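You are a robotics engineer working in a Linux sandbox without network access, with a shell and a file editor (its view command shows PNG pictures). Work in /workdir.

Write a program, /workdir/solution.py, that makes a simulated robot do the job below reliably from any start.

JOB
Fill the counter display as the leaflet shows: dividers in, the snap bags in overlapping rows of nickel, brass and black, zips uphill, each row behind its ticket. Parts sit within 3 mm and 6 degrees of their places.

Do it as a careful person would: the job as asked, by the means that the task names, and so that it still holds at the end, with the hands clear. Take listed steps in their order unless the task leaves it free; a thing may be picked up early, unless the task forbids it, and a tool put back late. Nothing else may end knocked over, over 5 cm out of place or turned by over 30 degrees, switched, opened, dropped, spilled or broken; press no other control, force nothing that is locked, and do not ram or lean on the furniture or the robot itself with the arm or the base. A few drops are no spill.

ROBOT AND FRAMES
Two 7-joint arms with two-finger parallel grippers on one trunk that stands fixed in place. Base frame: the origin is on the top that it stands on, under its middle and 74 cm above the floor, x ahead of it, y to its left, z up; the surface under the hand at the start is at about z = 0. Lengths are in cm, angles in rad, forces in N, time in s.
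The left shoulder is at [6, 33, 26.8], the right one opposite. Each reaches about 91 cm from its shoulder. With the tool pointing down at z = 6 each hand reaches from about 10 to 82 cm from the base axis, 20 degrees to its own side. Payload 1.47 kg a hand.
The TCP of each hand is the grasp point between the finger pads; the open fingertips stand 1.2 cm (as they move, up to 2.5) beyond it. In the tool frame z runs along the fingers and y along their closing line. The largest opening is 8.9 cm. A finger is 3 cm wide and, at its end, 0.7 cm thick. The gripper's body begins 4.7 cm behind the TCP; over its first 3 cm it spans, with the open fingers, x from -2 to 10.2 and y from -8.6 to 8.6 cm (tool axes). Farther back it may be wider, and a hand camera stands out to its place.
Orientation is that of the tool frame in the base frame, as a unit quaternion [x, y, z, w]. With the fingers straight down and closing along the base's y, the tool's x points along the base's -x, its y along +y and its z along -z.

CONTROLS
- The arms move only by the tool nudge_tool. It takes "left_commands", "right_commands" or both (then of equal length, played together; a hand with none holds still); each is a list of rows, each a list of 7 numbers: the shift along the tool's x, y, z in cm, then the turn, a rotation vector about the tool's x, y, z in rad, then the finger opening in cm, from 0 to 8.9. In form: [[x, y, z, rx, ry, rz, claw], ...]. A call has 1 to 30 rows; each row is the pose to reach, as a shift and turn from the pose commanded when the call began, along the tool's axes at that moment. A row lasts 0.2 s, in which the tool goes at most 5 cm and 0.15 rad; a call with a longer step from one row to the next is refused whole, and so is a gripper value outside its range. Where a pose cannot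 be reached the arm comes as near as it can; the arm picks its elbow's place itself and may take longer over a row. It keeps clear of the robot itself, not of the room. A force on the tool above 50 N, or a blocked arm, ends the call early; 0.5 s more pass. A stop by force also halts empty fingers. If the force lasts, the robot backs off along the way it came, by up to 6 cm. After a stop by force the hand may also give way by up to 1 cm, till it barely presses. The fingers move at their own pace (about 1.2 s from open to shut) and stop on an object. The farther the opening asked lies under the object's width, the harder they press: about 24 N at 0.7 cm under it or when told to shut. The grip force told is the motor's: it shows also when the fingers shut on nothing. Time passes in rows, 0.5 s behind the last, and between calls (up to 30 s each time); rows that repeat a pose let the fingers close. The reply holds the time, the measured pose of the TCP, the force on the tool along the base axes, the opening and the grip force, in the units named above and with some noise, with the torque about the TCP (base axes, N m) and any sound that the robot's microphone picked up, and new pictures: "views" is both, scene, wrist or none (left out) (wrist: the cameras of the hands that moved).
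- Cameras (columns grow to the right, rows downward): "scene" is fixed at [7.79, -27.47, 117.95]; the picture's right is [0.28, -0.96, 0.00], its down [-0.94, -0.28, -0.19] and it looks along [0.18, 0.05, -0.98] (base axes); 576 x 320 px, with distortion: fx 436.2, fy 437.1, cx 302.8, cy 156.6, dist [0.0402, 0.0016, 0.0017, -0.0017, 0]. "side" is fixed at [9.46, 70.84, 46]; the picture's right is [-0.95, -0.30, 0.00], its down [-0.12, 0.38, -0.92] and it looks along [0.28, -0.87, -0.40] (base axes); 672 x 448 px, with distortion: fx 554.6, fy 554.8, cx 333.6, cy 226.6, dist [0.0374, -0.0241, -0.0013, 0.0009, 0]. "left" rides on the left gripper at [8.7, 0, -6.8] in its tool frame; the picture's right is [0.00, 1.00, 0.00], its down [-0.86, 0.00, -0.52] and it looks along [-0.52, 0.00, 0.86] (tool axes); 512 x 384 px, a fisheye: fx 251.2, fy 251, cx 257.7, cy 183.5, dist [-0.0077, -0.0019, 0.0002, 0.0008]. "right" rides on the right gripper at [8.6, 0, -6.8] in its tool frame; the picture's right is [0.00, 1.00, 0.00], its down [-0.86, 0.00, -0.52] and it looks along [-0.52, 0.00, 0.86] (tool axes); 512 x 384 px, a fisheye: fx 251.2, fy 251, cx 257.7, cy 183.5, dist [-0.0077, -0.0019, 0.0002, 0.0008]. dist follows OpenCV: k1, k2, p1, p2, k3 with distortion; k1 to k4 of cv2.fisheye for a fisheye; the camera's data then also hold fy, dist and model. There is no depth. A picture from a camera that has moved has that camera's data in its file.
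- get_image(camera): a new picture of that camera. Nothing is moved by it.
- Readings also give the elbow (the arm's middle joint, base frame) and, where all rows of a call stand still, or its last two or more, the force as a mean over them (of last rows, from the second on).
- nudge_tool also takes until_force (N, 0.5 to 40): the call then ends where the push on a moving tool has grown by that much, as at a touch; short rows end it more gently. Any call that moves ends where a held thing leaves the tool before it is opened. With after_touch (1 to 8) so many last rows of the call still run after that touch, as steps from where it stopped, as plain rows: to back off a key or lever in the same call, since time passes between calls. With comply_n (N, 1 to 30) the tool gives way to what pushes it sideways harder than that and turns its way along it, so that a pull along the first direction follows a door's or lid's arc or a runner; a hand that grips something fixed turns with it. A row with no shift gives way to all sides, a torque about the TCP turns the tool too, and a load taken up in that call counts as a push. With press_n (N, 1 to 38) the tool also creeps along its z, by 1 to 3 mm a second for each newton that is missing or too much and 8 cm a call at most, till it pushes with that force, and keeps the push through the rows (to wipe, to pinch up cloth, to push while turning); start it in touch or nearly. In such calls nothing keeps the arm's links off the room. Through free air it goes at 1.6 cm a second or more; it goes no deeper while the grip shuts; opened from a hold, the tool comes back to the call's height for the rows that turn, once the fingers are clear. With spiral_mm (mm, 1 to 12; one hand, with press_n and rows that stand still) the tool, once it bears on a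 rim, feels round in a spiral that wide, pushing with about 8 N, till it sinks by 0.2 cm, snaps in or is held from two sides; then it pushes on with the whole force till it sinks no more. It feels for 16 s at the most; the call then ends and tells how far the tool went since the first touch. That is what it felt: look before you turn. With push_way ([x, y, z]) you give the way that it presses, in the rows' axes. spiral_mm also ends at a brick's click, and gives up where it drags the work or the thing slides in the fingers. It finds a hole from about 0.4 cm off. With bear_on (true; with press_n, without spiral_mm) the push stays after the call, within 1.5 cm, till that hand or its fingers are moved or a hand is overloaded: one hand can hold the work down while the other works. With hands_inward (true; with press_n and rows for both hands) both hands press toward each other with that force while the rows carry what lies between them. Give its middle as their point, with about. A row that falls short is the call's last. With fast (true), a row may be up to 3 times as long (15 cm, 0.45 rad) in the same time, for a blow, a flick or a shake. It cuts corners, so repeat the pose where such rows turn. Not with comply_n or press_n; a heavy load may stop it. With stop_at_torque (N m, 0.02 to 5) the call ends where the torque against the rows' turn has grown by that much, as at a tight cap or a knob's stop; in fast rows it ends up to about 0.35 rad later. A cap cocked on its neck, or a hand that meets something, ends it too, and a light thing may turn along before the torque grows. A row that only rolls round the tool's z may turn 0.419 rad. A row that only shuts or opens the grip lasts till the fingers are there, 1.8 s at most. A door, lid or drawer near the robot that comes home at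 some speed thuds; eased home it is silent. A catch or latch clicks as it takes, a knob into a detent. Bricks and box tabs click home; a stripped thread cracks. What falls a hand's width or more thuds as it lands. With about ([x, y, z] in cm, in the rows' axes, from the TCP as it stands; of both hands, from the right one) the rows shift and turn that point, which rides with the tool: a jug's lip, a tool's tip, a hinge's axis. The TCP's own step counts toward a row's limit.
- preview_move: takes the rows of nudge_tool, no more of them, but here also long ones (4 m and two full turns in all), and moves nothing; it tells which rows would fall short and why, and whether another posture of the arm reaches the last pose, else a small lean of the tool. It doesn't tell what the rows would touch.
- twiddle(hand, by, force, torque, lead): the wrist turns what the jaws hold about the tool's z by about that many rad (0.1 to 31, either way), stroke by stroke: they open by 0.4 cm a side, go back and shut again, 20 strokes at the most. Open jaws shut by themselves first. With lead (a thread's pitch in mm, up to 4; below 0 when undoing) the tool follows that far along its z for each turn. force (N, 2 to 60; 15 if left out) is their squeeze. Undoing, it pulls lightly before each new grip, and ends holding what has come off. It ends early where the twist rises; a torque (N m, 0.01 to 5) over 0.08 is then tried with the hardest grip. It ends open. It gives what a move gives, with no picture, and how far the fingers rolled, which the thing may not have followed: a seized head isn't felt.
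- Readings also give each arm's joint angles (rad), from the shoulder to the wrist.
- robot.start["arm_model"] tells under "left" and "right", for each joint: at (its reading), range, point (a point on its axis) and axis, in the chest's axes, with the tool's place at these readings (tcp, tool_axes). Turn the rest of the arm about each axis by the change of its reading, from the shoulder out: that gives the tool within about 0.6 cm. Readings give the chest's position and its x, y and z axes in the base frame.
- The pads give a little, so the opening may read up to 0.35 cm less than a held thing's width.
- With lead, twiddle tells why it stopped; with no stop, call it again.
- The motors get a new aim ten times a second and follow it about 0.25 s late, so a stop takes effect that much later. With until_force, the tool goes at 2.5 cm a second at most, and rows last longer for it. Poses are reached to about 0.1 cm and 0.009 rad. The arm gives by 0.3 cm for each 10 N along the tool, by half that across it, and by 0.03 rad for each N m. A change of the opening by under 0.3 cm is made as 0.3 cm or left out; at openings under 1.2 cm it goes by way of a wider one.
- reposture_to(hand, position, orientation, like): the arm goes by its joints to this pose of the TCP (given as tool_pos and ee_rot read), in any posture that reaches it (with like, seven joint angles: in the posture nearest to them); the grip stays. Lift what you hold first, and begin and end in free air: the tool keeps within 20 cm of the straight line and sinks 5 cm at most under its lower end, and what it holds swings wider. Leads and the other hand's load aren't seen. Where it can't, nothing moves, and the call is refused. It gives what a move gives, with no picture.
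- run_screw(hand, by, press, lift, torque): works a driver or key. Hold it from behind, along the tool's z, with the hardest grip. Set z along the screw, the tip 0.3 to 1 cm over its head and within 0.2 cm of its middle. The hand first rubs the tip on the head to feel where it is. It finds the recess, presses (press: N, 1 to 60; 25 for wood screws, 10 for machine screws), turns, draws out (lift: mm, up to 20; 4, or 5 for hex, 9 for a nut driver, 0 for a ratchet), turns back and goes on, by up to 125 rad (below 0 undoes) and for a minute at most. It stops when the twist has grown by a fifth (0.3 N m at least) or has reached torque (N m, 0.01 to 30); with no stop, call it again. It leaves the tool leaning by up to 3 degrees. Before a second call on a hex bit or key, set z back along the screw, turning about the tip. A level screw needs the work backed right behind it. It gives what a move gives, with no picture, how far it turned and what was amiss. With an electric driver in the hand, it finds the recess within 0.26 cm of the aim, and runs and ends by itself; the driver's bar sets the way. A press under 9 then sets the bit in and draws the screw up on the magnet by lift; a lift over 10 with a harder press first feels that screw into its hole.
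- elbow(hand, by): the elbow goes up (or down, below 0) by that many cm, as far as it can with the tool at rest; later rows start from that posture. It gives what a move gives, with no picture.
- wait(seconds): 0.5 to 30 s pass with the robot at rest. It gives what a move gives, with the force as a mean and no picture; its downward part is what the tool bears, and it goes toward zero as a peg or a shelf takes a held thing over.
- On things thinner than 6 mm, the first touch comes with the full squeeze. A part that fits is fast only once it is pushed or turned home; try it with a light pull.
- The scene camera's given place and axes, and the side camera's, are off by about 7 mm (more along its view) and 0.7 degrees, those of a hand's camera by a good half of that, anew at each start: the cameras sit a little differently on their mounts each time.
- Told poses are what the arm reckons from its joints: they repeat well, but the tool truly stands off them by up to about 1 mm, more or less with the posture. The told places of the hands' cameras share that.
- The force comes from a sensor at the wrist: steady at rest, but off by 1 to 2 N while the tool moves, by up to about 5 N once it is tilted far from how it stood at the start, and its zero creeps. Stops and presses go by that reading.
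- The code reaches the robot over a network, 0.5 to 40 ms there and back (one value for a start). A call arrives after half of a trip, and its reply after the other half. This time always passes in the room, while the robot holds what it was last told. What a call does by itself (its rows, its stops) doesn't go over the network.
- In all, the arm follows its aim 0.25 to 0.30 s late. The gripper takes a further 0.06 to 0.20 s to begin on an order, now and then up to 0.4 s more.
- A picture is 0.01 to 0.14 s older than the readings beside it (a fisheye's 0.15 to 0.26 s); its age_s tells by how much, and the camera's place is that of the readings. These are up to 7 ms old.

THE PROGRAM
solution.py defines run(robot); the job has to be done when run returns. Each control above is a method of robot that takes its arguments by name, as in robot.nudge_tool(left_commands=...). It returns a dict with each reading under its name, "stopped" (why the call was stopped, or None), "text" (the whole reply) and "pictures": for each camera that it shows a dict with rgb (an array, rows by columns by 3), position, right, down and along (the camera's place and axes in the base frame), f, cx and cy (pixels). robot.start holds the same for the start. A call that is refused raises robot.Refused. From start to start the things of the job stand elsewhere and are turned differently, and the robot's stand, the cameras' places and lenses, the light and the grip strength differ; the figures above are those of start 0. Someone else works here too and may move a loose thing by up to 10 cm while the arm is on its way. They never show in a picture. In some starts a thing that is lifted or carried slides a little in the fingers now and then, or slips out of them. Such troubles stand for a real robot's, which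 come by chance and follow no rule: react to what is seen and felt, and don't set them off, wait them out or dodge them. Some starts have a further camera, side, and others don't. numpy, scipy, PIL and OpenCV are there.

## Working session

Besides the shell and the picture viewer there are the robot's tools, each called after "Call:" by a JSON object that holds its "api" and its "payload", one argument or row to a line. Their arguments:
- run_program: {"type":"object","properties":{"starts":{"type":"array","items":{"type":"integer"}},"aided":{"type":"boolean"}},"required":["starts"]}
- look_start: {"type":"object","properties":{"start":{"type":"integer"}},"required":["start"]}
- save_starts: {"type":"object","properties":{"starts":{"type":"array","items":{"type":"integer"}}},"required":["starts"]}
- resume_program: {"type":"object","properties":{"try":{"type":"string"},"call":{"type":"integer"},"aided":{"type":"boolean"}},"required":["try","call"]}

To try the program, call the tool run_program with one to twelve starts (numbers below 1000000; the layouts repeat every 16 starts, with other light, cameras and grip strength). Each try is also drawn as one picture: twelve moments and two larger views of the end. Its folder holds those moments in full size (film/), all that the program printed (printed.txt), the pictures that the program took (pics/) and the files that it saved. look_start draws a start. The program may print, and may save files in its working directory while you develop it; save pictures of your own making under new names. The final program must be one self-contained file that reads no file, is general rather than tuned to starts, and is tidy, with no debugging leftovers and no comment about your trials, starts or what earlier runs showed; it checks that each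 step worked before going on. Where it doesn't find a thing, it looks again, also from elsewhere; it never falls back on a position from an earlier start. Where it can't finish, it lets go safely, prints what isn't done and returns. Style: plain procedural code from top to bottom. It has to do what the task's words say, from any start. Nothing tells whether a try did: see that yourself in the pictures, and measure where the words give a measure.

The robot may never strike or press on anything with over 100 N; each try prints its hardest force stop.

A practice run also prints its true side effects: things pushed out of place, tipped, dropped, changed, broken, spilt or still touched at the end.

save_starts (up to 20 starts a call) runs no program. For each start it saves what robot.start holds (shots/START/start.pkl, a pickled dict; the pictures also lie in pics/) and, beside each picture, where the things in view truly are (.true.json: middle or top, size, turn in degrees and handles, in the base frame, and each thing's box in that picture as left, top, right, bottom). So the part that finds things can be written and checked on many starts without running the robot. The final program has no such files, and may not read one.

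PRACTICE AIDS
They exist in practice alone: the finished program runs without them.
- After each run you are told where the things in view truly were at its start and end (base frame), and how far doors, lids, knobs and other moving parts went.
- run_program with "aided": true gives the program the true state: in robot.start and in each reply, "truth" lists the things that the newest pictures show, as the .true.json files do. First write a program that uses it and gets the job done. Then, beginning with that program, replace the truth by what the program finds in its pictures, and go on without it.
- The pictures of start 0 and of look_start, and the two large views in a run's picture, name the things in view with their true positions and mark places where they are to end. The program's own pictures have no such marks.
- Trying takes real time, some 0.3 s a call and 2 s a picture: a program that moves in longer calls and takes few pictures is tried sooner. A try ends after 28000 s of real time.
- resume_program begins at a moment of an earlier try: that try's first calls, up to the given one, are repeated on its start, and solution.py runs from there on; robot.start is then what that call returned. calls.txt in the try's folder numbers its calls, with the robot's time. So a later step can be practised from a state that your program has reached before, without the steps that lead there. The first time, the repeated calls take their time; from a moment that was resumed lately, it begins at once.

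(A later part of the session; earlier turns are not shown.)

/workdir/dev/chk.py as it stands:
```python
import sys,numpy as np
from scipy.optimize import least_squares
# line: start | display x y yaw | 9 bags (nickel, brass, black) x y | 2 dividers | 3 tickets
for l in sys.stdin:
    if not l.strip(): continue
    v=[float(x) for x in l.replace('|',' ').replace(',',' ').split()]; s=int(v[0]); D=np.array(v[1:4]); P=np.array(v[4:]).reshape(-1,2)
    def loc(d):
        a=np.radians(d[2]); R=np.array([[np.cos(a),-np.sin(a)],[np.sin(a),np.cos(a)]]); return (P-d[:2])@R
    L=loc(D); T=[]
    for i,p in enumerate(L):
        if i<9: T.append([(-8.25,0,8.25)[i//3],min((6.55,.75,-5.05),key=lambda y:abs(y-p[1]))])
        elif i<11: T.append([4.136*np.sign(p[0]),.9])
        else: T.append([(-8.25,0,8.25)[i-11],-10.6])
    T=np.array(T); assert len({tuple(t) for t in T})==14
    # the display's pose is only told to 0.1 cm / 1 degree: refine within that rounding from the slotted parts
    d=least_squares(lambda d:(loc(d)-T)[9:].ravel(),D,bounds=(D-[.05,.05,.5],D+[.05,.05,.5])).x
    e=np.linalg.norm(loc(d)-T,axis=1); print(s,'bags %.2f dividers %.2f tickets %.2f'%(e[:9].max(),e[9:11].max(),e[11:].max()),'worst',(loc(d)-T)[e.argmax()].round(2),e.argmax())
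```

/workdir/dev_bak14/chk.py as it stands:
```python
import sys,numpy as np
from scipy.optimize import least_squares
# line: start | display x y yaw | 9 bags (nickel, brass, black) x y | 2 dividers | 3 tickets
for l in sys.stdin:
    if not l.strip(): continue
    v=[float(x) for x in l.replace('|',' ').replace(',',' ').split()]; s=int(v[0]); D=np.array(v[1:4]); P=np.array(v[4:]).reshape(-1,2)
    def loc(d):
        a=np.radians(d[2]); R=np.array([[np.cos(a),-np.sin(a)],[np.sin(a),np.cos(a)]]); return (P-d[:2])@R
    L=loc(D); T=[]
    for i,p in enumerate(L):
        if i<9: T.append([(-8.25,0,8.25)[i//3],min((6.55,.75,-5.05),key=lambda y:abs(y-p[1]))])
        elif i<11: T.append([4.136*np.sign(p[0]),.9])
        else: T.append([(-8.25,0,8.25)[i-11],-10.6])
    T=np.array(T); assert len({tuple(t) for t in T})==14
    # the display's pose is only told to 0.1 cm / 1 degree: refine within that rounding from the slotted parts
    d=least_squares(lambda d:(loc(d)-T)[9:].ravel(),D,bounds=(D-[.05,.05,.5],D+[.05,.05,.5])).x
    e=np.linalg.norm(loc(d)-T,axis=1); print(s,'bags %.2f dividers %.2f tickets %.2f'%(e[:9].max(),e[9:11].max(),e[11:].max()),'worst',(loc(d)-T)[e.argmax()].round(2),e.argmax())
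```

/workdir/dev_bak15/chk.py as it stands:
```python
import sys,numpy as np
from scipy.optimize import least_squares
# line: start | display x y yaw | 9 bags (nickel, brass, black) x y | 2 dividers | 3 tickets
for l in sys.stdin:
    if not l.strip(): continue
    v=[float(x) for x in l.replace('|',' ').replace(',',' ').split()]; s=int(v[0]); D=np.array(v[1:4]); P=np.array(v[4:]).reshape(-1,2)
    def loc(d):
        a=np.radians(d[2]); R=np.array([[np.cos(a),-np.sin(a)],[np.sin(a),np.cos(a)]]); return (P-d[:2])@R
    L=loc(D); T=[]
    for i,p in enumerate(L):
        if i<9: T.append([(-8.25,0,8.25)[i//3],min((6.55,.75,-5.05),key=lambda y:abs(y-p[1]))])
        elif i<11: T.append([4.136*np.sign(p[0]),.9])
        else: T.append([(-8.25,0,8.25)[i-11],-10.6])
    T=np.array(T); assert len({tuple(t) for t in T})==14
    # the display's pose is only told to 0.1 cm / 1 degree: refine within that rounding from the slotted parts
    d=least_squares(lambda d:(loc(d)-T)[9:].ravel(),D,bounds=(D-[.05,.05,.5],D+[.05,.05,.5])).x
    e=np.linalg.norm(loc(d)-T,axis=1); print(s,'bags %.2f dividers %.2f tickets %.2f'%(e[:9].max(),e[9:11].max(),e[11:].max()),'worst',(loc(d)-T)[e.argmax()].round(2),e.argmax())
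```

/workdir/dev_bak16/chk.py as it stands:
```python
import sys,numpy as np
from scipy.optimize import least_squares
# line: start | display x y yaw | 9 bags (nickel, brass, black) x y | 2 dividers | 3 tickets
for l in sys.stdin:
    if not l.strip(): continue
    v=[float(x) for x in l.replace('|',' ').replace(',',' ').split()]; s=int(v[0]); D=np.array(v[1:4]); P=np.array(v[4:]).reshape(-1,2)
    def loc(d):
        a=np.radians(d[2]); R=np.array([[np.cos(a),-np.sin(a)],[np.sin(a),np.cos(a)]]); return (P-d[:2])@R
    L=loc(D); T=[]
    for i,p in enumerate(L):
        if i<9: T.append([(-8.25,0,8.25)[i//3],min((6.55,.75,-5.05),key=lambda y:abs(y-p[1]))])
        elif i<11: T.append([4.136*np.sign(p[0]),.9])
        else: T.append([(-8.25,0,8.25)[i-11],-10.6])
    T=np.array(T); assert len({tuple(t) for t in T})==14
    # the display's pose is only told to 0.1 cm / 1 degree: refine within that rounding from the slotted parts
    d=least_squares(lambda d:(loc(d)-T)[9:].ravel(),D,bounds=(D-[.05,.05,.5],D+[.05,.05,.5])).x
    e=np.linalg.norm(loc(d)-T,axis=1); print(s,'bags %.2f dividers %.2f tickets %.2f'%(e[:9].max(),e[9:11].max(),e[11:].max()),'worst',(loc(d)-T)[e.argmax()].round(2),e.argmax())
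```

Call:
{"api": "run_program", "payload": {
  "starts": [219,220,221,222,223,224,225,226,228,229,230,231]
}}

```text
start 219: the program ran to its end; ended at 676 s after 512 calls; force stops 0; side effects: none; picture: runs/057_start219/film.png
truly, at the start (base frame, cm): counter display middle [27.3, -20.2, 2.3], turned -84.0 degrees; nickel snap bag middle [13.3, -1.1, 0.9], turned -80.0 degrees; nickel snap bag middle [37.7, 7.2, 0.9], turned -93.0 degrees; nickel snap bag middle [16.1, -58.6, 0.9], turned -84.0 degrees; brass snap bag middle [18.3, 18.3, 0.9], turned 33.0 degrees; brass snap bag middle [30.3, -0.9, 0.9], turned -78.0 degrees; brass snap bag middle [23.8, -39.4, 0.9], turned -100.0 degrees; black snap bag middle [22.5, 7.1, 0.9], turned -90.0 degrees; black snap bag middle [42.9, 18.4, 0.9], turned -57.0 degrees; black snap bag middle [13.6, -48.2, 0.9], turned -70.0 degrees; row divider middle [47.1, -49.2, 2.7], turned -7.0 degrees; row divider middle [50.7, -49.7, 2.7], turned -7.0 degrees; nickel ticket middle [38.5, -55.6, 2.2], turned -77.0 degrees; brass ticket middle [35.0, -40.4, 2.2], turned -77.0 degrees; black ticket middle [36.8, -48.0, 2.2], turned -77.0 degrees; counter display leaflet middle [61.2, -15.0, 13.3], turned -87.0 degrees
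truly, at the end (base frame, cm): counter display middle [27.4, -20.1, 2.3], turned -85.0 degrees; nickel snap bag middle [27.4, -11.9, 3.2], turned -85.0 degrees; nickel snap bag middle [33.2, -11.3, 3.2], turned -85.0 degrees; nickel snap bag middle [21.6, -12.4, 3.2], turned -85.0 degrees; brass snap bag middle [28.2, -20.1, 3.2], turned -85.0 degrees; brass snap bag middle [34.0, -19.5, 3.2], turned -85.0 degrees; brass snap bag middle [22.4, -20.6, 3.2], turned -85.0 degrees; black snap bag middle [29.0, -28.3, 3.2], turned -85.0 degrees; black snap bag middle [34.7, -27.7, 3.2], turned -85.0 degrees; black snap bag middle [23.2, -28.7, 3.2], turned -85.0 degrees; row divider middle [28.0, -16.0, 2.9], turned 95.0 degrees; row divider middle [28.7, -24.2, 2.9], turned 95.0 degrees; nickel ticket middle [16.2, -12.9, 2.4], turned -85.0 degrees; brass ticket middle [17.0, -21.1, 2.4], turned -84.0 degrees; black ticket middle [17.8, -29.3, 2.4], turned -85.0 degrees; cloth fence middle [14.5, 83.0, 0.5], turned -90.0 degrees

start 220: the program ran to its end; ended at 638 s after 457 calls; force stops 0; side effects: none; picture: runs/057_start220/film.png
truly, at the start (base frame, cm): counter display middle [39.0, -17.7, 2.3], turned 87.0 degrees; nickel snap bag middle [14.9, -10.9, 0.9], turned -65.0 degrees; nickel snap bag middle [35.8, 7.8, 0.9], turned -96.0 degrees; nickel snap bag middle [16.4, -59.0, 0.9], turned -111.0 degrees; brass snap bag middle [22.8, 18.9, 0.9], turned -68.0 degrees; brass snap bag middle [31.9, -0.1, 0.9], turned -84.0 degrees; brass snap bag middle [19.0, -31.6, 0.9], turned 68.0 degrees; black snap bag middle [17.5, 4.2, 0.9], turned -73.0 degrees; black snap bag middle [41.5, 16.9, 0.9], turned -64.0 degrees; black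 snap bag middle [23.6, -44.9, 0.9], turned -97.0 degrees; row divider middle [41.6, -49.3, 2.7], turned -6.0 degrees; row divider middle [45.2, -49.7, 2.7], turned -6.0 degrees; nickel ticket middle [33.5, -55.8, 2.2], turned -90.0 degrees; brass ticket middle [33.5, -40.2, 2.2], turned -90.0 degrees; black ticket middle [33.5, -48.0, 2.2], turned -90.0 degrees; counter display leaflet middle [64.8, -20.3, 13.3], turned -83.0 degrees
truly, at the end (base frame, cm): counter display middle [38.8, -17.7, 2.3], turned 86.0 degrees; nickel snap bag middle [43.3, -26.4, 3.2], turned 86.0 degrees; nickel snap bag middle [31.7, -25.5, 3.2], turned 86.0 degrees; nickel snap bag middle [37.5, -26.0, 3.2], turned 86.0 degrees; brass snap bag middle [32.3, -17.3, 3.2], turned 86.0 degrees; brass snap bag middle [38.1, -17.7, 3.2], turned 86.0 degrees; brass snap bag middle [43.9, -18.0, 3.2], turned 86.0 degrees; black snap bag middle [38.7, -9.5, 3.2], turned 86.0 degrees; black snap bag middle [32.9, -9.2, 3.2], turned 86.0 degrees; black snap bag middle [44.4, -9.8, 3.2], turned 86.0 degrees; row divider middle [37.7, -21.7, 2.9], turned 86.0 degrees; row divider middle [38.2, -13.6, 2.9], turned 86.0 degrees; nickel ticket middle [48.7, -26.7, 2.4], turned 86.0 degrees; brass ticket middle [49.3, -18.4, 2.4], turned 86.0 degrees; black ticket middle [49.9, -10.2, 2.4], turned 86.0 degrees; cloth fence middle [14.5, 83.0, 0.5], turned -90.0 degrees

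start 221: the program ran to its end; ended at 608 s after 435 calls; force stops 0; side effects: none; picture: runs/057_start221/film.png
truly, at the start (base frame, cm): counter display middle [26.7, -21.3, 2.3], turned -95.0 degrees; nickel snap bag middle [22.8, -1.0, 0.9], turned -108.0 degrees; nickel snap bag middle [44.9, 9.7, 0.9], turned -84.0 degrees; nickel snap bag middle [13.3, -57.6, 0.9], turned -110.0 degrees; brass snap bag middle [23.8, 17.5, 0.9], turned -121.0 degrees; brass snap bag middle [34.4, 2.2, 0.9], turned 173.0 degrees; brass snap bag middle [20.5, -39.5, 0.9], turned -82.0 degrees; black snap bag middle [11.0, 5.5, 0.9], turned -76.0 degrees; black snap bag middle [40.2, 17.8, 0.9], turned -90.0 degrees; black snap bag middle [20.2, -47.6, 0.9], turned -86.0 degrees; row divider middle [40.7, -49.1, 2.7], turned -5.0 degrees; row divider middle [44.3, -49.4, 2.7], turned -5.0 degrees; nickel ticket middle [33.5, -55.8, 2.2], turned -90.0 degrees; brass ticket middle [33.5, -40.2, 2.2], turned -90.0 degrees; black ticket middle [33.5, -48.0, 2.2], turned -90.0 degrees; white snap cap middle [27.8, -72.6, 0.9], turned -90.0 degrees
truly, at the end (base frame, cm): counter display middle [26.6, -21.6, 2.3], turned -93.0 degrees; nickel snap bag middle [27.8, -13.5, 3.2], turned -93.0 degrees; nickel snap bag middle [33.6, -13.8, 3.2], turned -93.0 degrees; nickel snap bag middle [22.0, -13.1, 3.2], turned -93.0 degrees; brass snap bag middle [27.3, -21.6, 3.2], turned -93.0 degrees; brass snap bag middle [33.1, -22.0, 3.2], turned -93.0 degrees; brass snap bag middle [21.5, -21.3, 3.2], turned -93.0 degrees; black snap bag middle [21.0, -29.4, 3.2], turned -93.0 degrees; black snap bag middle [32.6, -30.2, 3.2], turned -93.0 degrees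; black snap bag middle [26.8, -29.8, 3.2], turned -93.0 degrees; row divider middle [27.8, -17.6, 2.9], turned 86.0 degrees; row divider middle [27.2, -25.7, 2.9], turned 86.0 degrees; nickel ticket middle [16.6, -12.7, 2.4], turned -93.0 degrees; brass ticket middle [16.1, -21.0, 2.4], turned -93.0 degrees; black ticket middle [15.6, -29.1, 2.4], turned -93.0 degrees; white snap cap middle [27.8, -72.6, 0.9], turned -90.0 degrees

start 222: the program ran to its end; ended at 638 s after 462 calls; force stops 0; side effects: none; picture: runs/057_start222/film.png
truly, at the start (base frame, cm): counter display middle [29.9, -20.6, 2.3], turned -86.0 degrees; nickel snap bag middle [25.5, -0.7, 0.9], turned -37.0 degrees; nickel snap bag middle [36.8, 7.9, 0.9], turned -82.0 degrees; nickel snap bag middle [24.1, -58.1, 0.9], turned -108.0 degrees; brass snap bag middle [12.2, 5.5, 0.9], turned -70.0 degrees; brass snap bag middle [36.9, -2.2, 0.9], turned -81.0 degrees; brass snap bag middle [24.4, -40.1, 0.9], turned -84.0 degrees; black snap bag middle [24.8, 11.8, 0.9], turned -90.0 degrees; black snap bag middle [45.0, 19.4, 0.9], turned -87.0 degrees; black snap bag middle [22.7, -49.0, 0.9], turned -99.0 degrees; row divider middle [41.4, -50.1, 2.7], turned -2.0 degrees; row divider middle [45.0, -50.2, 2.7], turned -2.0 degrees; nickel ticket middle [33.6, -55.6, 2.2], turned -95.0 degrees; brass ticket middle [34.9, -40.1, 2.2], turned -95.0 degrees; black ticket middle [34.3, -47.9, 2.2], turned -95.0 degrees; ticket rest middle [34.3, -47.9, 0.8], turned -95.0 degrees
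truly, at the end (base frame, cm): counter display middle [30.0, -20.6, 2.3], turned -86.0 degrees; nickel snap bag middle [30.1, -12.3, 3.2], turned -86.0 degrees; nickel snap bag middle [35.9, -11.9, 3.2], turned -86.0 degrees; nickel snap bag middle [24.3, -12.8, 3.2], turned -86.0 degrees; brass snap bag middle [30.7, -20.5, 3.2], turned -86.0 degrees; brass snap bag middle [36.5, -20.1, 3.2], turned -86.0 degrees; brass snap bag middle [24.9, -21.0, 3.2], turned -86.0 degrees; black snap bag middle [31.3, -28.8, 3.2], turned -86.0 degrees; black snap bag middle [37.1, -28.3, 3.2], turned -86.0 degrees; black snap bag middle [25.5, -29.2, 3.2], turned -86.0 degrees; row divider middle [30.5, -16.5, 2.9], turned 94.0 degrees; row divider middle [31.2, -24.6, 2.9], turned 94.0 degrees; nickel ticket middle [18.9, -13.1, 2.4], turned -86.0 degrees; brass ticket middle [19.5, -21.3, 2.4], turned -86.0 degrees; black ticket middle [20.1, -29.6, 2.4], turned -86.0 degrees; white snap cap middle [27.8, -72.6, 0.9], turned -90.0 degrees

start 223: the program ran to its end; ended at 647 s after 482 calls; force stops 0; side effects: none; picture: runs/057_start223/film.png
truly, at the start (base frame, cm): counter display middle [36.6, -20.2, 2.3], turned 15.0 degrees; nickel snap bag middle [12.4, -10.8, 0.9], turned 56.0 degrees; nickel snap bag middle [46.9, 9.4, 0.9], turned -81.0 degrees; nickel snap bag middle [20.0, -57.3, 0.9], turned -75.0 degrees; brass snap bag middle [15.5, 16.8, 0.9], turned -96.0 degrees; brass snap bag middle [27.2, -1.1, 0.9], turned -80.0 degrees; brass snap bag middle [24.8, -41.4, 0.9], turned -89.0 degrees; black snap bag middle [15.0, 4.4, 0.9], turned -56.0 degrees; black snap bag middle [27.6, 16.0, 0.9], turned 121.0 degrees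; black snap bag middle [19.6, -48.9, 0.9], turned -85.0 degrees; row divider middle [40.4, -47.5, 2.7], turned -6.0 degrees; row divider middle [44.0, -47.9, 2.7], turned -6.0 degrees; nickel ticket middle [33.5, -55.8, 2.2], turned -90.0 degrees; brass ticket middle [33.5, -40.2, 2.2], turned -90.0 degrees; black ticket middle [33.5, -48.0, 2.2], turned -90.0 degrees; counter display leaflet middle [65.8, -16.5, 13.3], turned -95.0 degrees
truly, at the end (base frame, cm): counter display middle [36.1, -19.9, 2.3], turned 13.0 degrees; nickel snap bag middle [29.3, -26.6, 3.2], turned 13.0 degrees; nickel snap bag middle [26.7, -15.3, 3.2], turned 13.0 degrees; nickel snap bag middle [28.1, -20.9, 3.2], turned 13.0 degrees; brass snap bag middle [36.0, -19.1, 3.2], turned 13.0 degrees; brass snap bag middle [34.6, -13.5, 3.2], turned 13.0 degrees; brass snap bag middle [37.3, -24.8, 3.2], turned 13.0 degrees; black snap bag middle [43.9, -17.4, 3.2], turned 13.0 degrees; black snap bag middle [42.6, -11.7, 3.2], turned 13.0 degrees; black snap bag middle [45.3, -23.0, 3.2], turned 13.0 degrees; row divider middle [39.9, -18.2, 2.9], turned 13.0 degrees; row divider middle [31.9, -20.0, 2.9], turned 13.0 degrees; nickel ticket middle [30.4, -31.9, 2.4], turned 13.0 degrees; brass ticket middle [38.4, -30.1, 2.4], turned 13.0 degrees; black ticket middle [46.4, -28.3, 2.4], turned 13.0 degrees; white snap cap middle [27.8, -72.6, 0.9], turned -90.0 degrees

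start 224: the program ran to its end; ended at 617 s after 447 calls; force stops 0; side effects: none; picture: runs/057_start224/film.png
truly, at the start (base frame, cm): counter display middle [28.5, -19.9, 2.3], turned -80.0 degrees; nickel snap bag middle [22.3, 0.0, 0.9], turned -80.0 degrees; nickel snap bag middle [38.5, 9.4, 0.9], turned -94.0 degrees; nickel snap bag middle [15.8, -56.4, 0.9], turned -79.0 degrees; brass snap bag middle [24.5, 18.8, 0.9], turned -117.0 degrees; brass snap bag middle [37.9, 0.6, 0.9], turned -91.0 degrees; brass snap bag middle [25.9, -40.8, 0.9], turned 90.0 degrees; black snap bag middle [20.9, 9.1, 0.9], turned -74.0 degrees; black snap bag middle [44.1, 18.7, 0.9], turned -73.0 degrees; black snap bag middle [19.7, -47.9, 0.9], turned -93.0 degrees; row divider middle [49.6, -46.9, 2.7], turned -22.0 degrees; row divider middle [53.0, -48.3, 2.7], turned -22.0 degrees; nickel ticket middle [35.4, -55.9, 2.2], turned -98.0 degrees; brass ticket middle [37.6, -40.5, 2.2], turned -98.0 degrees; black ticket middle [36.5, -48.2, 2.2], turned -98.0 degrees; counter display leaflet middle [58.6, -11.0, 13.3], turned -98.0 degrees
truly, at the end (base frame, cm): counter display middle [28.6, -19.9, 2.3], turned -80.0 degrees; nickel snap bag middle [27.8, -11.7, 3.2], turned -80.0 degrees; nickel snap bag middle [33.5, -10.5, 3.2], turned -80.0 degrees; nickel snap bag middle [22.1, -12.7, 3.2], turned -80.0 degrees; brass snap bag middle [23.6, -20.8, 3.2], turned -80.0 degrees; brass snap bag middle [35.0, -18.7, 3.2], turned -80.0 degrees; brass snap bag middle [29.3, -19.8, 3.2], turned -80.0 degrees; black snap bag middle [25.1, -28.9, 3.2], turned -80.0 degrees; black snap bag middle [36.5, -26.7, 3.2], turned -80.0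 degrees; black snap bag middle [30.8, -27.9, 3.2], turned -80.0 degrees; row divider middle [28.7, -15.7, 2.9], turned 100.0 degrees; row divider middle [30.2, -23.8, 2.9], turned 100.0 degrees; nickel ticket middle [16.8, -13.7, 2.4], turned -80.0 degrees; brass ticket middle [18.2, -21.8, 2.4], turned -80.0 degrees; black ticket middle [19.7, -29.9, 2.4], turned -79.0 degrees; white snap cap middle [27.8, -72.6, 0.9], turned -90.0 degrees

start 225: the program ran to its end; ended at 617 s after 472 calls; force stops 0; side effects: none; picture: runs/057_start225/film.png
truly, at the start (base frame, cm): counter display middle [35.8, -19.7, 2.3], turned 19.0 degrees; nickel snap bag middle [19.0, 0.8, 0.9], turned -96.0 degrees; nickel snap bag middle [37.6, 8.6, 0.9], turned -88.0 degrees; nickel snap bag middle [18.9, -56.4, 0.9], turned -98.0 degrees; brass snap bag middle [16.8, 17.5, 0.9], turned -92.0 degrees; brass snap bag middle [40.4, 0.0, 0.9], turned -85.0 degrees; brass snap bag middle [22.0, -40.8, 0.9], turned -88.0 degrees; black snap bag middle [21.9, 10.2, 0.9], turned -87.0 degrees; black snap bag middle [36.7, 17.9, 0.9], turned -17.0 degrees; black snap bag middle [21.9, -47.7, 0.9], turned -91.0 degrees; row divider middle [45.9, -50.6, 2.7], turned -3.0 degrees; row divider middle [49.5, -50.8, 2.7], turned -3.0 degrees; nickel ticket middle [34.8, -56.0, 2.2], turned -84.0 degrees; brass ticket middle [33.0, -40.5, 2.2], turned -84.0 degrees; black ticket middle [33.9, -48.3, 2.2], turned -84.0 degrees; counter display leaflet middle [66.0, -19.9, 13.3], turned -86.0 degrees
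truly, at the end (base frame, cm): counter display middle [35.8, -19.7, 2.3], turned 19.0 degrees; nickel snap bag middle [27.7, -21.7, 3.2], turned 19.0 degrees; nickel snap bag middle [25.8, -16.3, 3.2], turned 19.0 degrees; nickel snap bag middle [29.6, -27.2, 3.2], turned 19.0 degrees; brass snap bag middle [35.5, -19.0, 3.2], turned 19.0 degrees; brass snap bag middle [33.6, -13.5, 3.2], turned 19.0 degrees; brass snap bag middle [37.5, -24.4, 3.2], turned 19.0 degrees; black snap bag middle [43.3, -16.3, 3.2], turned 19.0 degrees; black snap bag middle [41.3, -10.8, 3.2], turned 19.0 degrees; black snap bag middle [45.2, -21.7, 3.2], turned 19.0 degrees; row divider middle [39.3, -17.5, 2.9], turned 19.0 degrees; row divider middle [31.6, -20.2, 2.9], turned 19.0 degrees; nickel ticket middle [31.6, -32.3, 2.4], turned 19.0 degrees; brass ticket middle [39.3, -29.6, 2.4], turned 19.0 degrees; black ticket middle [47.0, -26.9, 2.4], turned 19.0 degrees; white snap cap middle [27.8, -72.6, 0.9], turned -90.0 degrees

start 226: the program ran to its end; ended at 671 s after 488 calls; force stops 0; side effects: none; picture: runs/057_start226/film.png
truly, at the start (base frame, cm): counter display middle [35.9, -18.2, 2.3], turned -172.0 degrees; nickel snap bag middle [14.7, -9.3, 0.9], turned -113.0 degrees; nickel snap bag middle [47.1, 6.9, 0.9], turned -98.0 degrees; nickel snap bag middle [19.9, -57.7, 0.9], turned -78.0 degrees; brass snap bag middle [17.5, 16.5, 0.9], turned -103.0 degrees; brass snap bag middle [34.3, -0.7, 0.9], turned -91.0 degrees; brass snap bag middle [21.2, -36.8, 0.9], turned -84.0 degrees; black snap bag middle [18.6, 4.6, 0.9], turned -75.0 degrees; black snap bag middle [37.9, 16.5, 0.9], turned -123.0 degrees; black snap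 bag middle [22.2, -46.1, 0.9], turned -125.0 degrees; row divider middle [46.1, -48.2, 2.7], turned 31.0 degrees; row divider middle [49.2, -46.4, 2.7], turned 31.0 degrees; nickel ticket middle [33.9, -53.0, 2.2], turned -86.0 degrees; brass ticket middle [33.0, -37.4, 2.2], turned -86.0 degrees; black ticket middle [33.4, -45.2, 2.2], turned -86.0 degrees; counter display leaflet middle [64.1, -12.3, 13.3], turned -88.0 degrees
truly, at the end (base frame, cm): counter display middle [35.9, -18.2, 2.3], turned -172.0 degrees; nickel snap bag middle [43.3, -12.0, 3.2], turned -172.0 degrees; nickel snap bag middle [45.0, -23.5, 3.2], turned -172.0 degrees; nickel snap bag middle [44.2, -17.7, 3.2], turned -172.0 degrees; brass snap bag middle [36.9, -24.7, 3.2], turned -172.0 degrees; brass snap bag middle [36.0, -18.9, 3.2], turned -172.0 degrees; brass snap bag middle [35.1, -13.2, 3.2], turned -172.0 degrees; black snap bag middle [27.9, -20.1, 3.2], turned -172.0 degrees; black snap bag middle [28.8, -25.9, 3.2], turned -172.0 degrees; black snap bag middle [27.0, -14.4, 3.2], turned -172.0 degrees; row divider middle [40.1, -18.6, 2.9], turned 8.0 degrees; row divider middle [31.9, -19.7, 2.9], turned 8.0 degrees; nickel ticket middle [42.6, -6.6, 2.4], turned -172.0 degrees; brass ticket middle [34.4, -7.8, 2.4], turned -172.0 degrees; black ticket middle [26.3, -9.0, 2.4], turned -172.0 degrees; cloth fence middle [14.5, 83.0, 0.5], turned -90.0 degrees

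start 228: the program ran to its end; ended at 578 s after 441 calls; force stops 0; side effects: none; picture: runs/057_start228/film.png
truly, at the start (base frame, cm): counter display middle [27.5, -19.5, 2.3], turned 180.0 degrees; nickel snap bag middle [20.0, -1.9, 0.9], turned -87.0 degrees; nickel snap bag middle [37.9, 9.6, 0.9], turned -96.0 degrees; nickel snap bag middle [20.9, -57.5, 0.9], turned -82.0 degrees; brass snap bag middle [20.7, 20.1, 0.9], turned -74.0 degrees; brass snap bag middle [37.8, -2.3, 0.9], turned -75.0 degrees; brass snap bag middle [21.0, -37.5, 0.9], turned -63.0 degrees; black snap bag middle [13.1, 6.0, 0.9], turned -97.0 degrees; black snap bag middle [44.6, 19.2, 0.9], turned -77.0 degrees; black snap bag middle [17.5, -46.4, 0.9], turned -91.0 degrees; row divider middle [41.0, -46.3, 2.7], turned 11.0 degrees; row divider middle [44.6, -45.7, 2.7], turned 11.0 degrees; nickel ticket middle [32.6, -54.9, 2.2], turned -91.0 degrees; brass ticket middle [32.8, -39.3, 2.2], turned -91.0 degrees; black ticket middle [32.7, -47.1, 2.2], turned -91.0 degrees; counter display leaflet middle [61.8, -17.5, 13.3], turned -85.0 degrees
truly, at the end (base frame, cm): counter display middle [27.5, -19.5, 2.3], turned 180.0 degrees; nickel snap bag middle [35.8, -20.2, 3.2], turned 180.0 degrees; nickel snap bag middle [35.7, -26.0, 3.2], turned 180.0 degrees; nickel snap bag middle [35.9, -14.4, 3.2], turned 180.0 degrees; brass snap bag middle [27.7, -14.4, 3.2], turned 180.0 degrees; brass snap bag middle [27.5, -20.2, 3.2], turned 180.0 degrees; brass snap bag middle [27.5, -26.0, 3.2], turned 180.0 degrees; black snap bag middle [19.4, -20.1, 3.2], turned 180.0 degrees; black snap bag middle [19.4, -14.3, 3.2], turned 180.0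 degrees; black snap bag middle [19.3, -25.9, 3.2], turned 180.0 degrees; row divider middle [31.6, -20.3, 2.9], turned 0.0 degrees; row divider middle [23.4, -20.3, 2.9], turned -1.0 degrees; nickel ticket middle [35.8, -9.0, 2.4], turned 180.0 degrees; brass ticket middle [27.5, -8.9, 2.4], turned 180.0 degrees; black ticket middle [19.4, -8.9, 2.4], turned 180.0 degrees; white snap cap middle [27.8, -72.6, 0.9], turned -90.0 degrees

start 229: the program ran to its end; ended at 594 s after 436 calls; force stops 0; side effects: none; picture: runs/057_start229/film.png
truly, at the start (base frame, cm): counter display middle [33.0, -19.9, 2.3], turned -89.0 degrees; nickel snap bag middle [16.9, -6.1, 0.9], turned 177.0 degrees; nickel snap bag middle [37.6, 9.1, 0.9], turned -104.0 degrees; nickel snap bag middle [17.0, -60.4, 0.9], turned 118.0 degrees; brass snap bag middle [10.6, 12.6, 0.9], turned -116.0 degrees; brass snap bag middle [36.9, -2.5, 0.9], turned -81.0 degrees; brass snap bag middle [20.4, -40.4, 0.9], turned -96.0 degrees; black snap bag middle [25.3, 11.5, 0.9], turned -88.0 degrees; black snap bag middle [24.8, 19.2, 0.9], turned -88.0 degrees; black snap bag middle [18.1, -50.8, 0.9], turned -73.0 degrees; row divider middle [40.1, -45.4, 2.7], turned 2.0 degrees; row divider middle [43.7, -45.3, 2.7], turned 2.0 degrees; nickel ticket middle [32.5, -57.6, 2.2], turned -93.0 degrees; brass ticket middle [33.2, -42.1, 2.2], turned -93.0 degrees; black ticket middle [32.8, -49.8, 2.2], turned -93.0 degrees; white snap cap middle [27.8, -72.6, 0.9], turned -90.0 degrees
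truly, at the end (base frame, cm): counter display middle [32.8, -19.9, 2.3], turned -89.0 degrees; nickel snap bag middle [33.4, -11.8, 3.2], turned -89.0 degrees; nickel snap bag middle [39.2, -11.5, 3.2], turned -89.0 degrees; nickel snap bag middle [27.6, -11.8, 3.2], turned -89.0 degrees; brass snap bag middle [39.3, -19.7, 3.2], turned -89.0 degrees; brass snap bag middle [33.5, -19.9, 3.2], turned -89.0 degrees; brass snap bag middle [27.8, -20.1, 3.2], turned -89.0 degrees; black snap bag middle [33.7, -28.2, 3.2], turned -89.0 degrees; black snap bag middle [39.5, -28.1, 3.2], turned -89.0 degrees; black snap bag middle [27.9, -28.2, 3.2], turned -89.0 degrees; row divider middle [33.6, -15.8, 2.9], turned 91.0 degrees; row divider middle [33.8, -24.0, 2.9], turned 91.0 degrees; nickel ticket middle [22.2, -11.9, 2.4], turned -89.0 degrees; brass ticket middle [22.3, -20.1, 2.4], turned -89.0 degrees; black ticket middle [22.5, -28.3, 2.4], turned -89.0 degrees; cloth fence middle [14.5, 83.0, 0.5], turned -90.0 degrees

start 230: the program ran to its end; ended at 708 s after 492 calls; force stops 0; side effects: none; picture: runs/057_start230/film.png
truly, at the start (base frame, cm): counter display middle [32.9, -18.0, 2.3], turned -89.0 degrees; nickel snap bag middle [12.1, -11.5, 0.9], turned -72.0 degrees; nickel snap bag middle [48.7, 1.6, 0.9], turned -103.0 degrees; nickel snap bag middle [16.7, -58.6, 0.9], turned -109.0 degrees; brass snap bag middle [12.7, 14.5, 0.9], turned 160.0 degrees; brass snap bag middle [36.4, 4.3, 0.9], turned -95.0 degrees; brass snap bag middle [17.5, -37.6, 0.9], turned 161.0 degrees; black snap bag middle [13.3, 3.2, 0.9], turned -85.0 degrees; black snap bag middle [28.0, 19.9, 0.9], turned -95.0 degrees;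 black snap bag middle [17.0, -48.2, 0.9], turned -105.0 degrees; row divider middle [42.6, -48.2, 2.7], turned -12.0 degrees; row divider middle [46.1, -48.9, 2.7], turned -12.0 degrees; nickel ticket middle [32.4, -56.8, 2.2], turned -90.0 degrees; brass ticket middle [32.5, -41.2, 2.2], turned -90.0 degrees; black ticket middle [32.4, -49.0, 2.2], turned -90.0 degrees; white snap cap middle [27.8, -72.6, 0.9], turned -90.0 degrees
truly, at the end (base frame, cm): counter display middle [32.7, -18.1, 2.3], turned -89.0 degrees; nickel snap bag middle [27.5, -9.8, 3.2], turned -89.0 degrees; nickel snap bag middle [39.1, -9.6, 3.2], turned -89.0 degrees; nickel snap bag middle [33.3, -9.7, 3.2], turned -89.0 degrees; brass snap bag middle [27.7, -18.1, 3.2], turned -89.0 degrees; brass snap bag middle [39.3, -17.9, 3.2], turned -89.0 degrees; brass snap bag middle [33.5, -18.0, 3.2], turned -89.0 degrees; black snap bag middle [33.6, -26.2, 3.2], turned -89.0 degrees; black snap bag middle [39.4, -26.2, 3.2], turned -89.0 degrees; black snap bag middle [27.8, -26.4, 3.2], turned -89.0 degrees; row divider middle [33.8, -22.1, 2.9], turned 91.0 degrees; row divider middle [33.6, -13.9, 2.9], turned 91.0 degrees; nickel ticket middle [22.1, -10.1, 2.4], turned -89.0 degrees; brass ticket middle [22.2, -18.2, 2.4], turned -89.0 degrees; black ticket middle [22.4, -26.4, 2.4], turned -89.0 degrees; cloth fence middle [14.5, 83.0, 0.5], turned -90.0 degrees

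start 231: the program ran to its end; ended at 634 s after 479 calls; force stops 0; side effects: none; picture: runs/057_start231/film.png
truly, at the start (base frame, cm): counter display middle [31.5, -18.4, 2.3], turned -83.0 degrees; nickel snap bag middle [20.8, 0.6, 0.9], turned -92.0 degrees; nickel snap bag middle [38.6, 7.9, 0.9], turned -91.0 degrees; nickel snap bag middle [12.9, -48.0, 0.9], turned -82.0 degrees; brass snap bag middle [13.8, 17.1, 0.9], turned -112.0 degrees; brass snap bag middle [31.6, 0.6, 0.9], turned -97.0 degrees; brass snap bag middle [19.6, -39.0, 0.9], turned 96.0 degrees; black snap bag middle [19.6, 7.8, 0.9], turned -91.0 degrees; black snap bag middle [35.1, 15.1, 0.9], turned -92.0 degrees; black snap bag middle [23.8, -50.0, 0.9], turned -87.0 degrees; row divider middle [39.0, -48.0, 2.7], turned 0.0 degrees; row divider middle [42.6, -48.0, 2.7], turned 0.0 degrees; nickel ticket middle [33.5, -55.8, 2.2], turned -90.0 degrees; brass ticket middle [33.5, -40.2, 2.2], turned -90.0 degrees; black ticket middle [33.5, -48.0, 2.2], turned -90.0 degrees; counter display leaflet middle [57.1, -22.3, 13.3], turned -86.0 degrees
truly, at the end (base frame, cm): counter display middle [31.5, -18.4, 2.3], turned -83.0 degrees; nickel snap bag middle [31.3, -10.0, 3.2], turned -83.0 degrees; nickel snap bag middle [37.1, -9.5, 3.2], turned -83.0 degrees; nickel snap bag middle [25.5, -10.8, 3.2], turned -83.0 degrees; brass snap bag middle [32.2, -18.3, 3.2], turned -83.0 degrees; brass snap bag middle [38.0, -17.7, 3.2], turned -83.0 degrees; brass snap bag middle [26.5, -19.0, 3.2], turned -83.0 degrees; black snap bag middle [33.2, -26.5, 3.2], turned -83.0 degrees; black snap bag middle [38.9, -25.8, 3.2], turned -83.0 degrees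; black snap bag middle [27.4, -27.1, 3.2], turned -83.0 degrees; row divider middle [32.0, -14.2, 2.9], turned 96.0 degrees; row divider middle [32.8, -22.4, 2.9], turned 97.0 degrees; nickel ticket middle [20.1, -11.5, 2.4], turned -84.0 degrees; brass ticket middle [21.1, -19.6, 2.4], turned -83.0 degrees; black ticket middle [22.0, -27.8, 2.4], turned -83.0 degrees; white snap cap middle [27.8, -72.6, 0.9], turned -90.0 degrees
```

```bash
cd /workdir/dev; python chk.py <<'E'
219 27.4 -20.1 -85|27.4 -11.9 33.2 -11.3 21.6 -12.4 28.2 -20.1 34.0 -19.5 22.4 -20.6 29.0 -28.3 34.7 -27.7 23.2 -28.7|28.0 -16.0 28.7 -24.2|16.2 -12.9 17.0 -21.1 17.8 -29.3
220 38.8 -17.7 86|43.3 -26.4 31.7 -25.5 37.5 -26.0 32.3 -17.3 38.1 -17.7 43.9 -18.0 38.7 -9.5 32.9 -9.2 44.4 -9.8|37.7 -21.7 38.2 -13.6|48.7 -26.7 49.3 -18.4 49.9 -10.2
221 26.6 -21.6 -93|27.8 -13.5 33.6 -13.8 22.0 -13.1 27.3 -21.6 33.1 -22.0 21.5 -21.3 21.0 -29.4 32.6 -30.2 26.8 -29.8|27.8 -17.6 27.2 -25.7|16.6 -12.7 16.1 -21.0 15.6 -29.1
222 30.0 -20.6 -86|30.1 -12.3 35.9 -11.9 24.3 -12.8 30.7 -20.5 36.5 -20.1 24.9 -21.0 31.3 -28.8 37.1 -28.3 25.5 -29.2|30.5 -16.5 31.2 -24.6|18.9 -13.1 19.5 -21.3 20.1 -29.6
223 36.1 -19.9 13|29.3 -26.6 26.7 -15.3 28.1 -20.9 36.0 -19.1 34.6 -13.5 37.3 -24.8 43.9 -17.4 42.6 -11.7 45.3 -23.0|39.9 -18.2 31.9 -20.0|30.4 -31.9 38.4 -30.1 46.4 -28.3
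224 28.6 -19.9 -80|27.8 -11.7 33.5 -10.5 22.1 -12.7 23.6 -20.8 35.0 -18.7 29.3 -19.8 25.1 -28.9 36.5 -26.7 30.8 -27.9|28.7 -15.7 30.2 -23.8|16.8 -13.7 18.2 -21.8 19.7 -29.9
225 35.8 -19.7 19|27.7 -21.7 25.8 -16.3 29.6 -27.2 35.5 -19.0 33.6 -13.5 37.5 -24.4 43.3 -16.3 41.3 -10.8 45.2 -21.7|39.3 -17.5 31.6 -20.2|31.6 -32.3 39.3 -29.6 47.0 -26.9
226 35.9 -18.2 -172|43.3 -12.0 45.0 -23.5 44.2 -17.7 36.9 -24.7 36.0 -18.9 35.1 -13.2 27.9 -20.1 28.8 -25.9 27.0 -14.4|40.1 -18.6 31.9 -19.7|42.6 -6.6 34.4 -7.8 26.3 -9.0
228 27.5 -19.5 180|35.8 -20.2 35.7 -26.0 35.9 -14.4 27.7 -14.4 27.5 -20.2 27.5 -26.0 19.4 -20.1 19.4 -14.3 19.3 -25.9|31.6 -20.3 23.4 -20.3|35.8 -9.0 27.5 -8.9 19.4 -8.9
229 32.8 -19.9 -89|33.4 -11.8 39.2 -11.5 27.6 -11.8 39.3 -19.7 33.5 -19.9 27.8 -20.1 33.7 -28.2 39.5 -28.1 27.9 -28.2|33.6 -15.8 33.8 -24.0|22.2 -11.9 22.3 -20.1 22.5 -28.3
230 32.7 -18.1 -89|27.5 -9.8 39.1 -9.6 33.3 -9.7 27.7 -18.1 39.3 -17.9 33.5 -18.0 33.6 -26.2 39.4 -26.2 27.8 -26.4|33.8 -22.1 33.6 -13.9|22.1 -10.1 22.2 -18.2 22.4 -26.4
231 31.5 -18.4 -83|31.3 -10.0 37.1 -9.5 25.5 -10.8 32.2 -18.3 38.0 -17.7 26.5 -19.0 33.2 -26.5 38.9 -25.8 27.4 -27.1|32.0 -14.2 32.8 -22.4|20.1 -11.5 21.1 -19.6 22.0 -27.8
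E
cd ../runs; cat 057_*/printed.txt; ls 057_start219/film; for d in 057_*; do echo -n "$d: "; awk '{print $4}' $d/calls.txt | sort | uniq -c | tr -s ' \n' ' '; echo; done
```

```text
219 bags 0.13 dividers 0.06 tickets 0.15 worst [-0.02  0.15] 13
220 bags 0.20 dividers 0.13 tickets 0.08 worst [-0.18 -0.1 ] 7
221 bags 0.15 dividers 0.12 tickets 0.08 worst [-0.11 -0.11] 6
222 bags 0.12 dividers 0.16 tickets 0.07 worst [ 0.09 -0.13] 9
223 bags 0.24 dividers 0.14 tickets 0.11 worst [ 0.24 -0.01] 2
224 bags 0.16 dividers 0.07 tickets 0.08 worst [-0.16 -0.01] 7
225 bags 0.11 dividers 0.10 tickets 0.13 worst [0.11 0.06] 11
226 bags 0.15 dividers 0.05 tickets 0.10 worst [-0.14  0.03] 7
228 bags 0.17 dividers 0.11 tickets 0.11 worst [-0.15 -0.09] 6
229 bags 0.16 dividers 0.08 tickets 0.11 worst [ 0.15 -0.05] 0
230 bags 0.11 dividers 0.10 tickets 0.14 worst [0.11 0.1 ] 11
231 bags 0.14 dividers 0.12 tickets 0.08 worst [-0.14 -0.04] 0
00_0s.png
01_21s.png
02_63s.png
03_87s.png
04_113s.png
05_164s.png
06_208s.png
07_292s.png
08_369s.png
09_457s.png
10_636s.png
11_676s.png
057_start219:  77 get_image 211 nudge_tool 38 preview_move 98 reposture_to 76 wait 
057_start220:  73 get_image 202 nudge_tool 37 preview_move 72 reposture_to 72 wait 
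057_start221:  68 get_image 195 nudge_tool 35 preview_move 68 reposture_to 67 wait 
057_start222:  74 get_image 195 nudge_tool 35 preview_move 85 reposture_to 73 wait 
057_start223:  80 get_image 205 nudge_tool 37 preview_move 81 reposture_to 79 wait 
057_start224:  71 get_image 193 nudge_tool 36 preview_move 76 reposture_to 70 wait 
057_start225:  79 get_image 198 nudge_tool 36 preview_move 81 reposture_to 78 wait 
057_start226:  81 get_image 205 nudge_tool 37 preview_move 84 reposture_to 80 wait 
057_start228:  67 get_image 195 nudge_tool 38 preview_move 68 reposture_to 66 wait 
057_start229:  68 get_image 194 nudge_tool 35 preview_move 70 reposture_to 67 wait 
057_start230:  77 get_image 206 nudge_tool 37 preview_move 93 reposture_to 76 wait 
057_start231:  76 get_image 197 nudge_tool 38 preview_move 87 reposture_to 75 wait 
```

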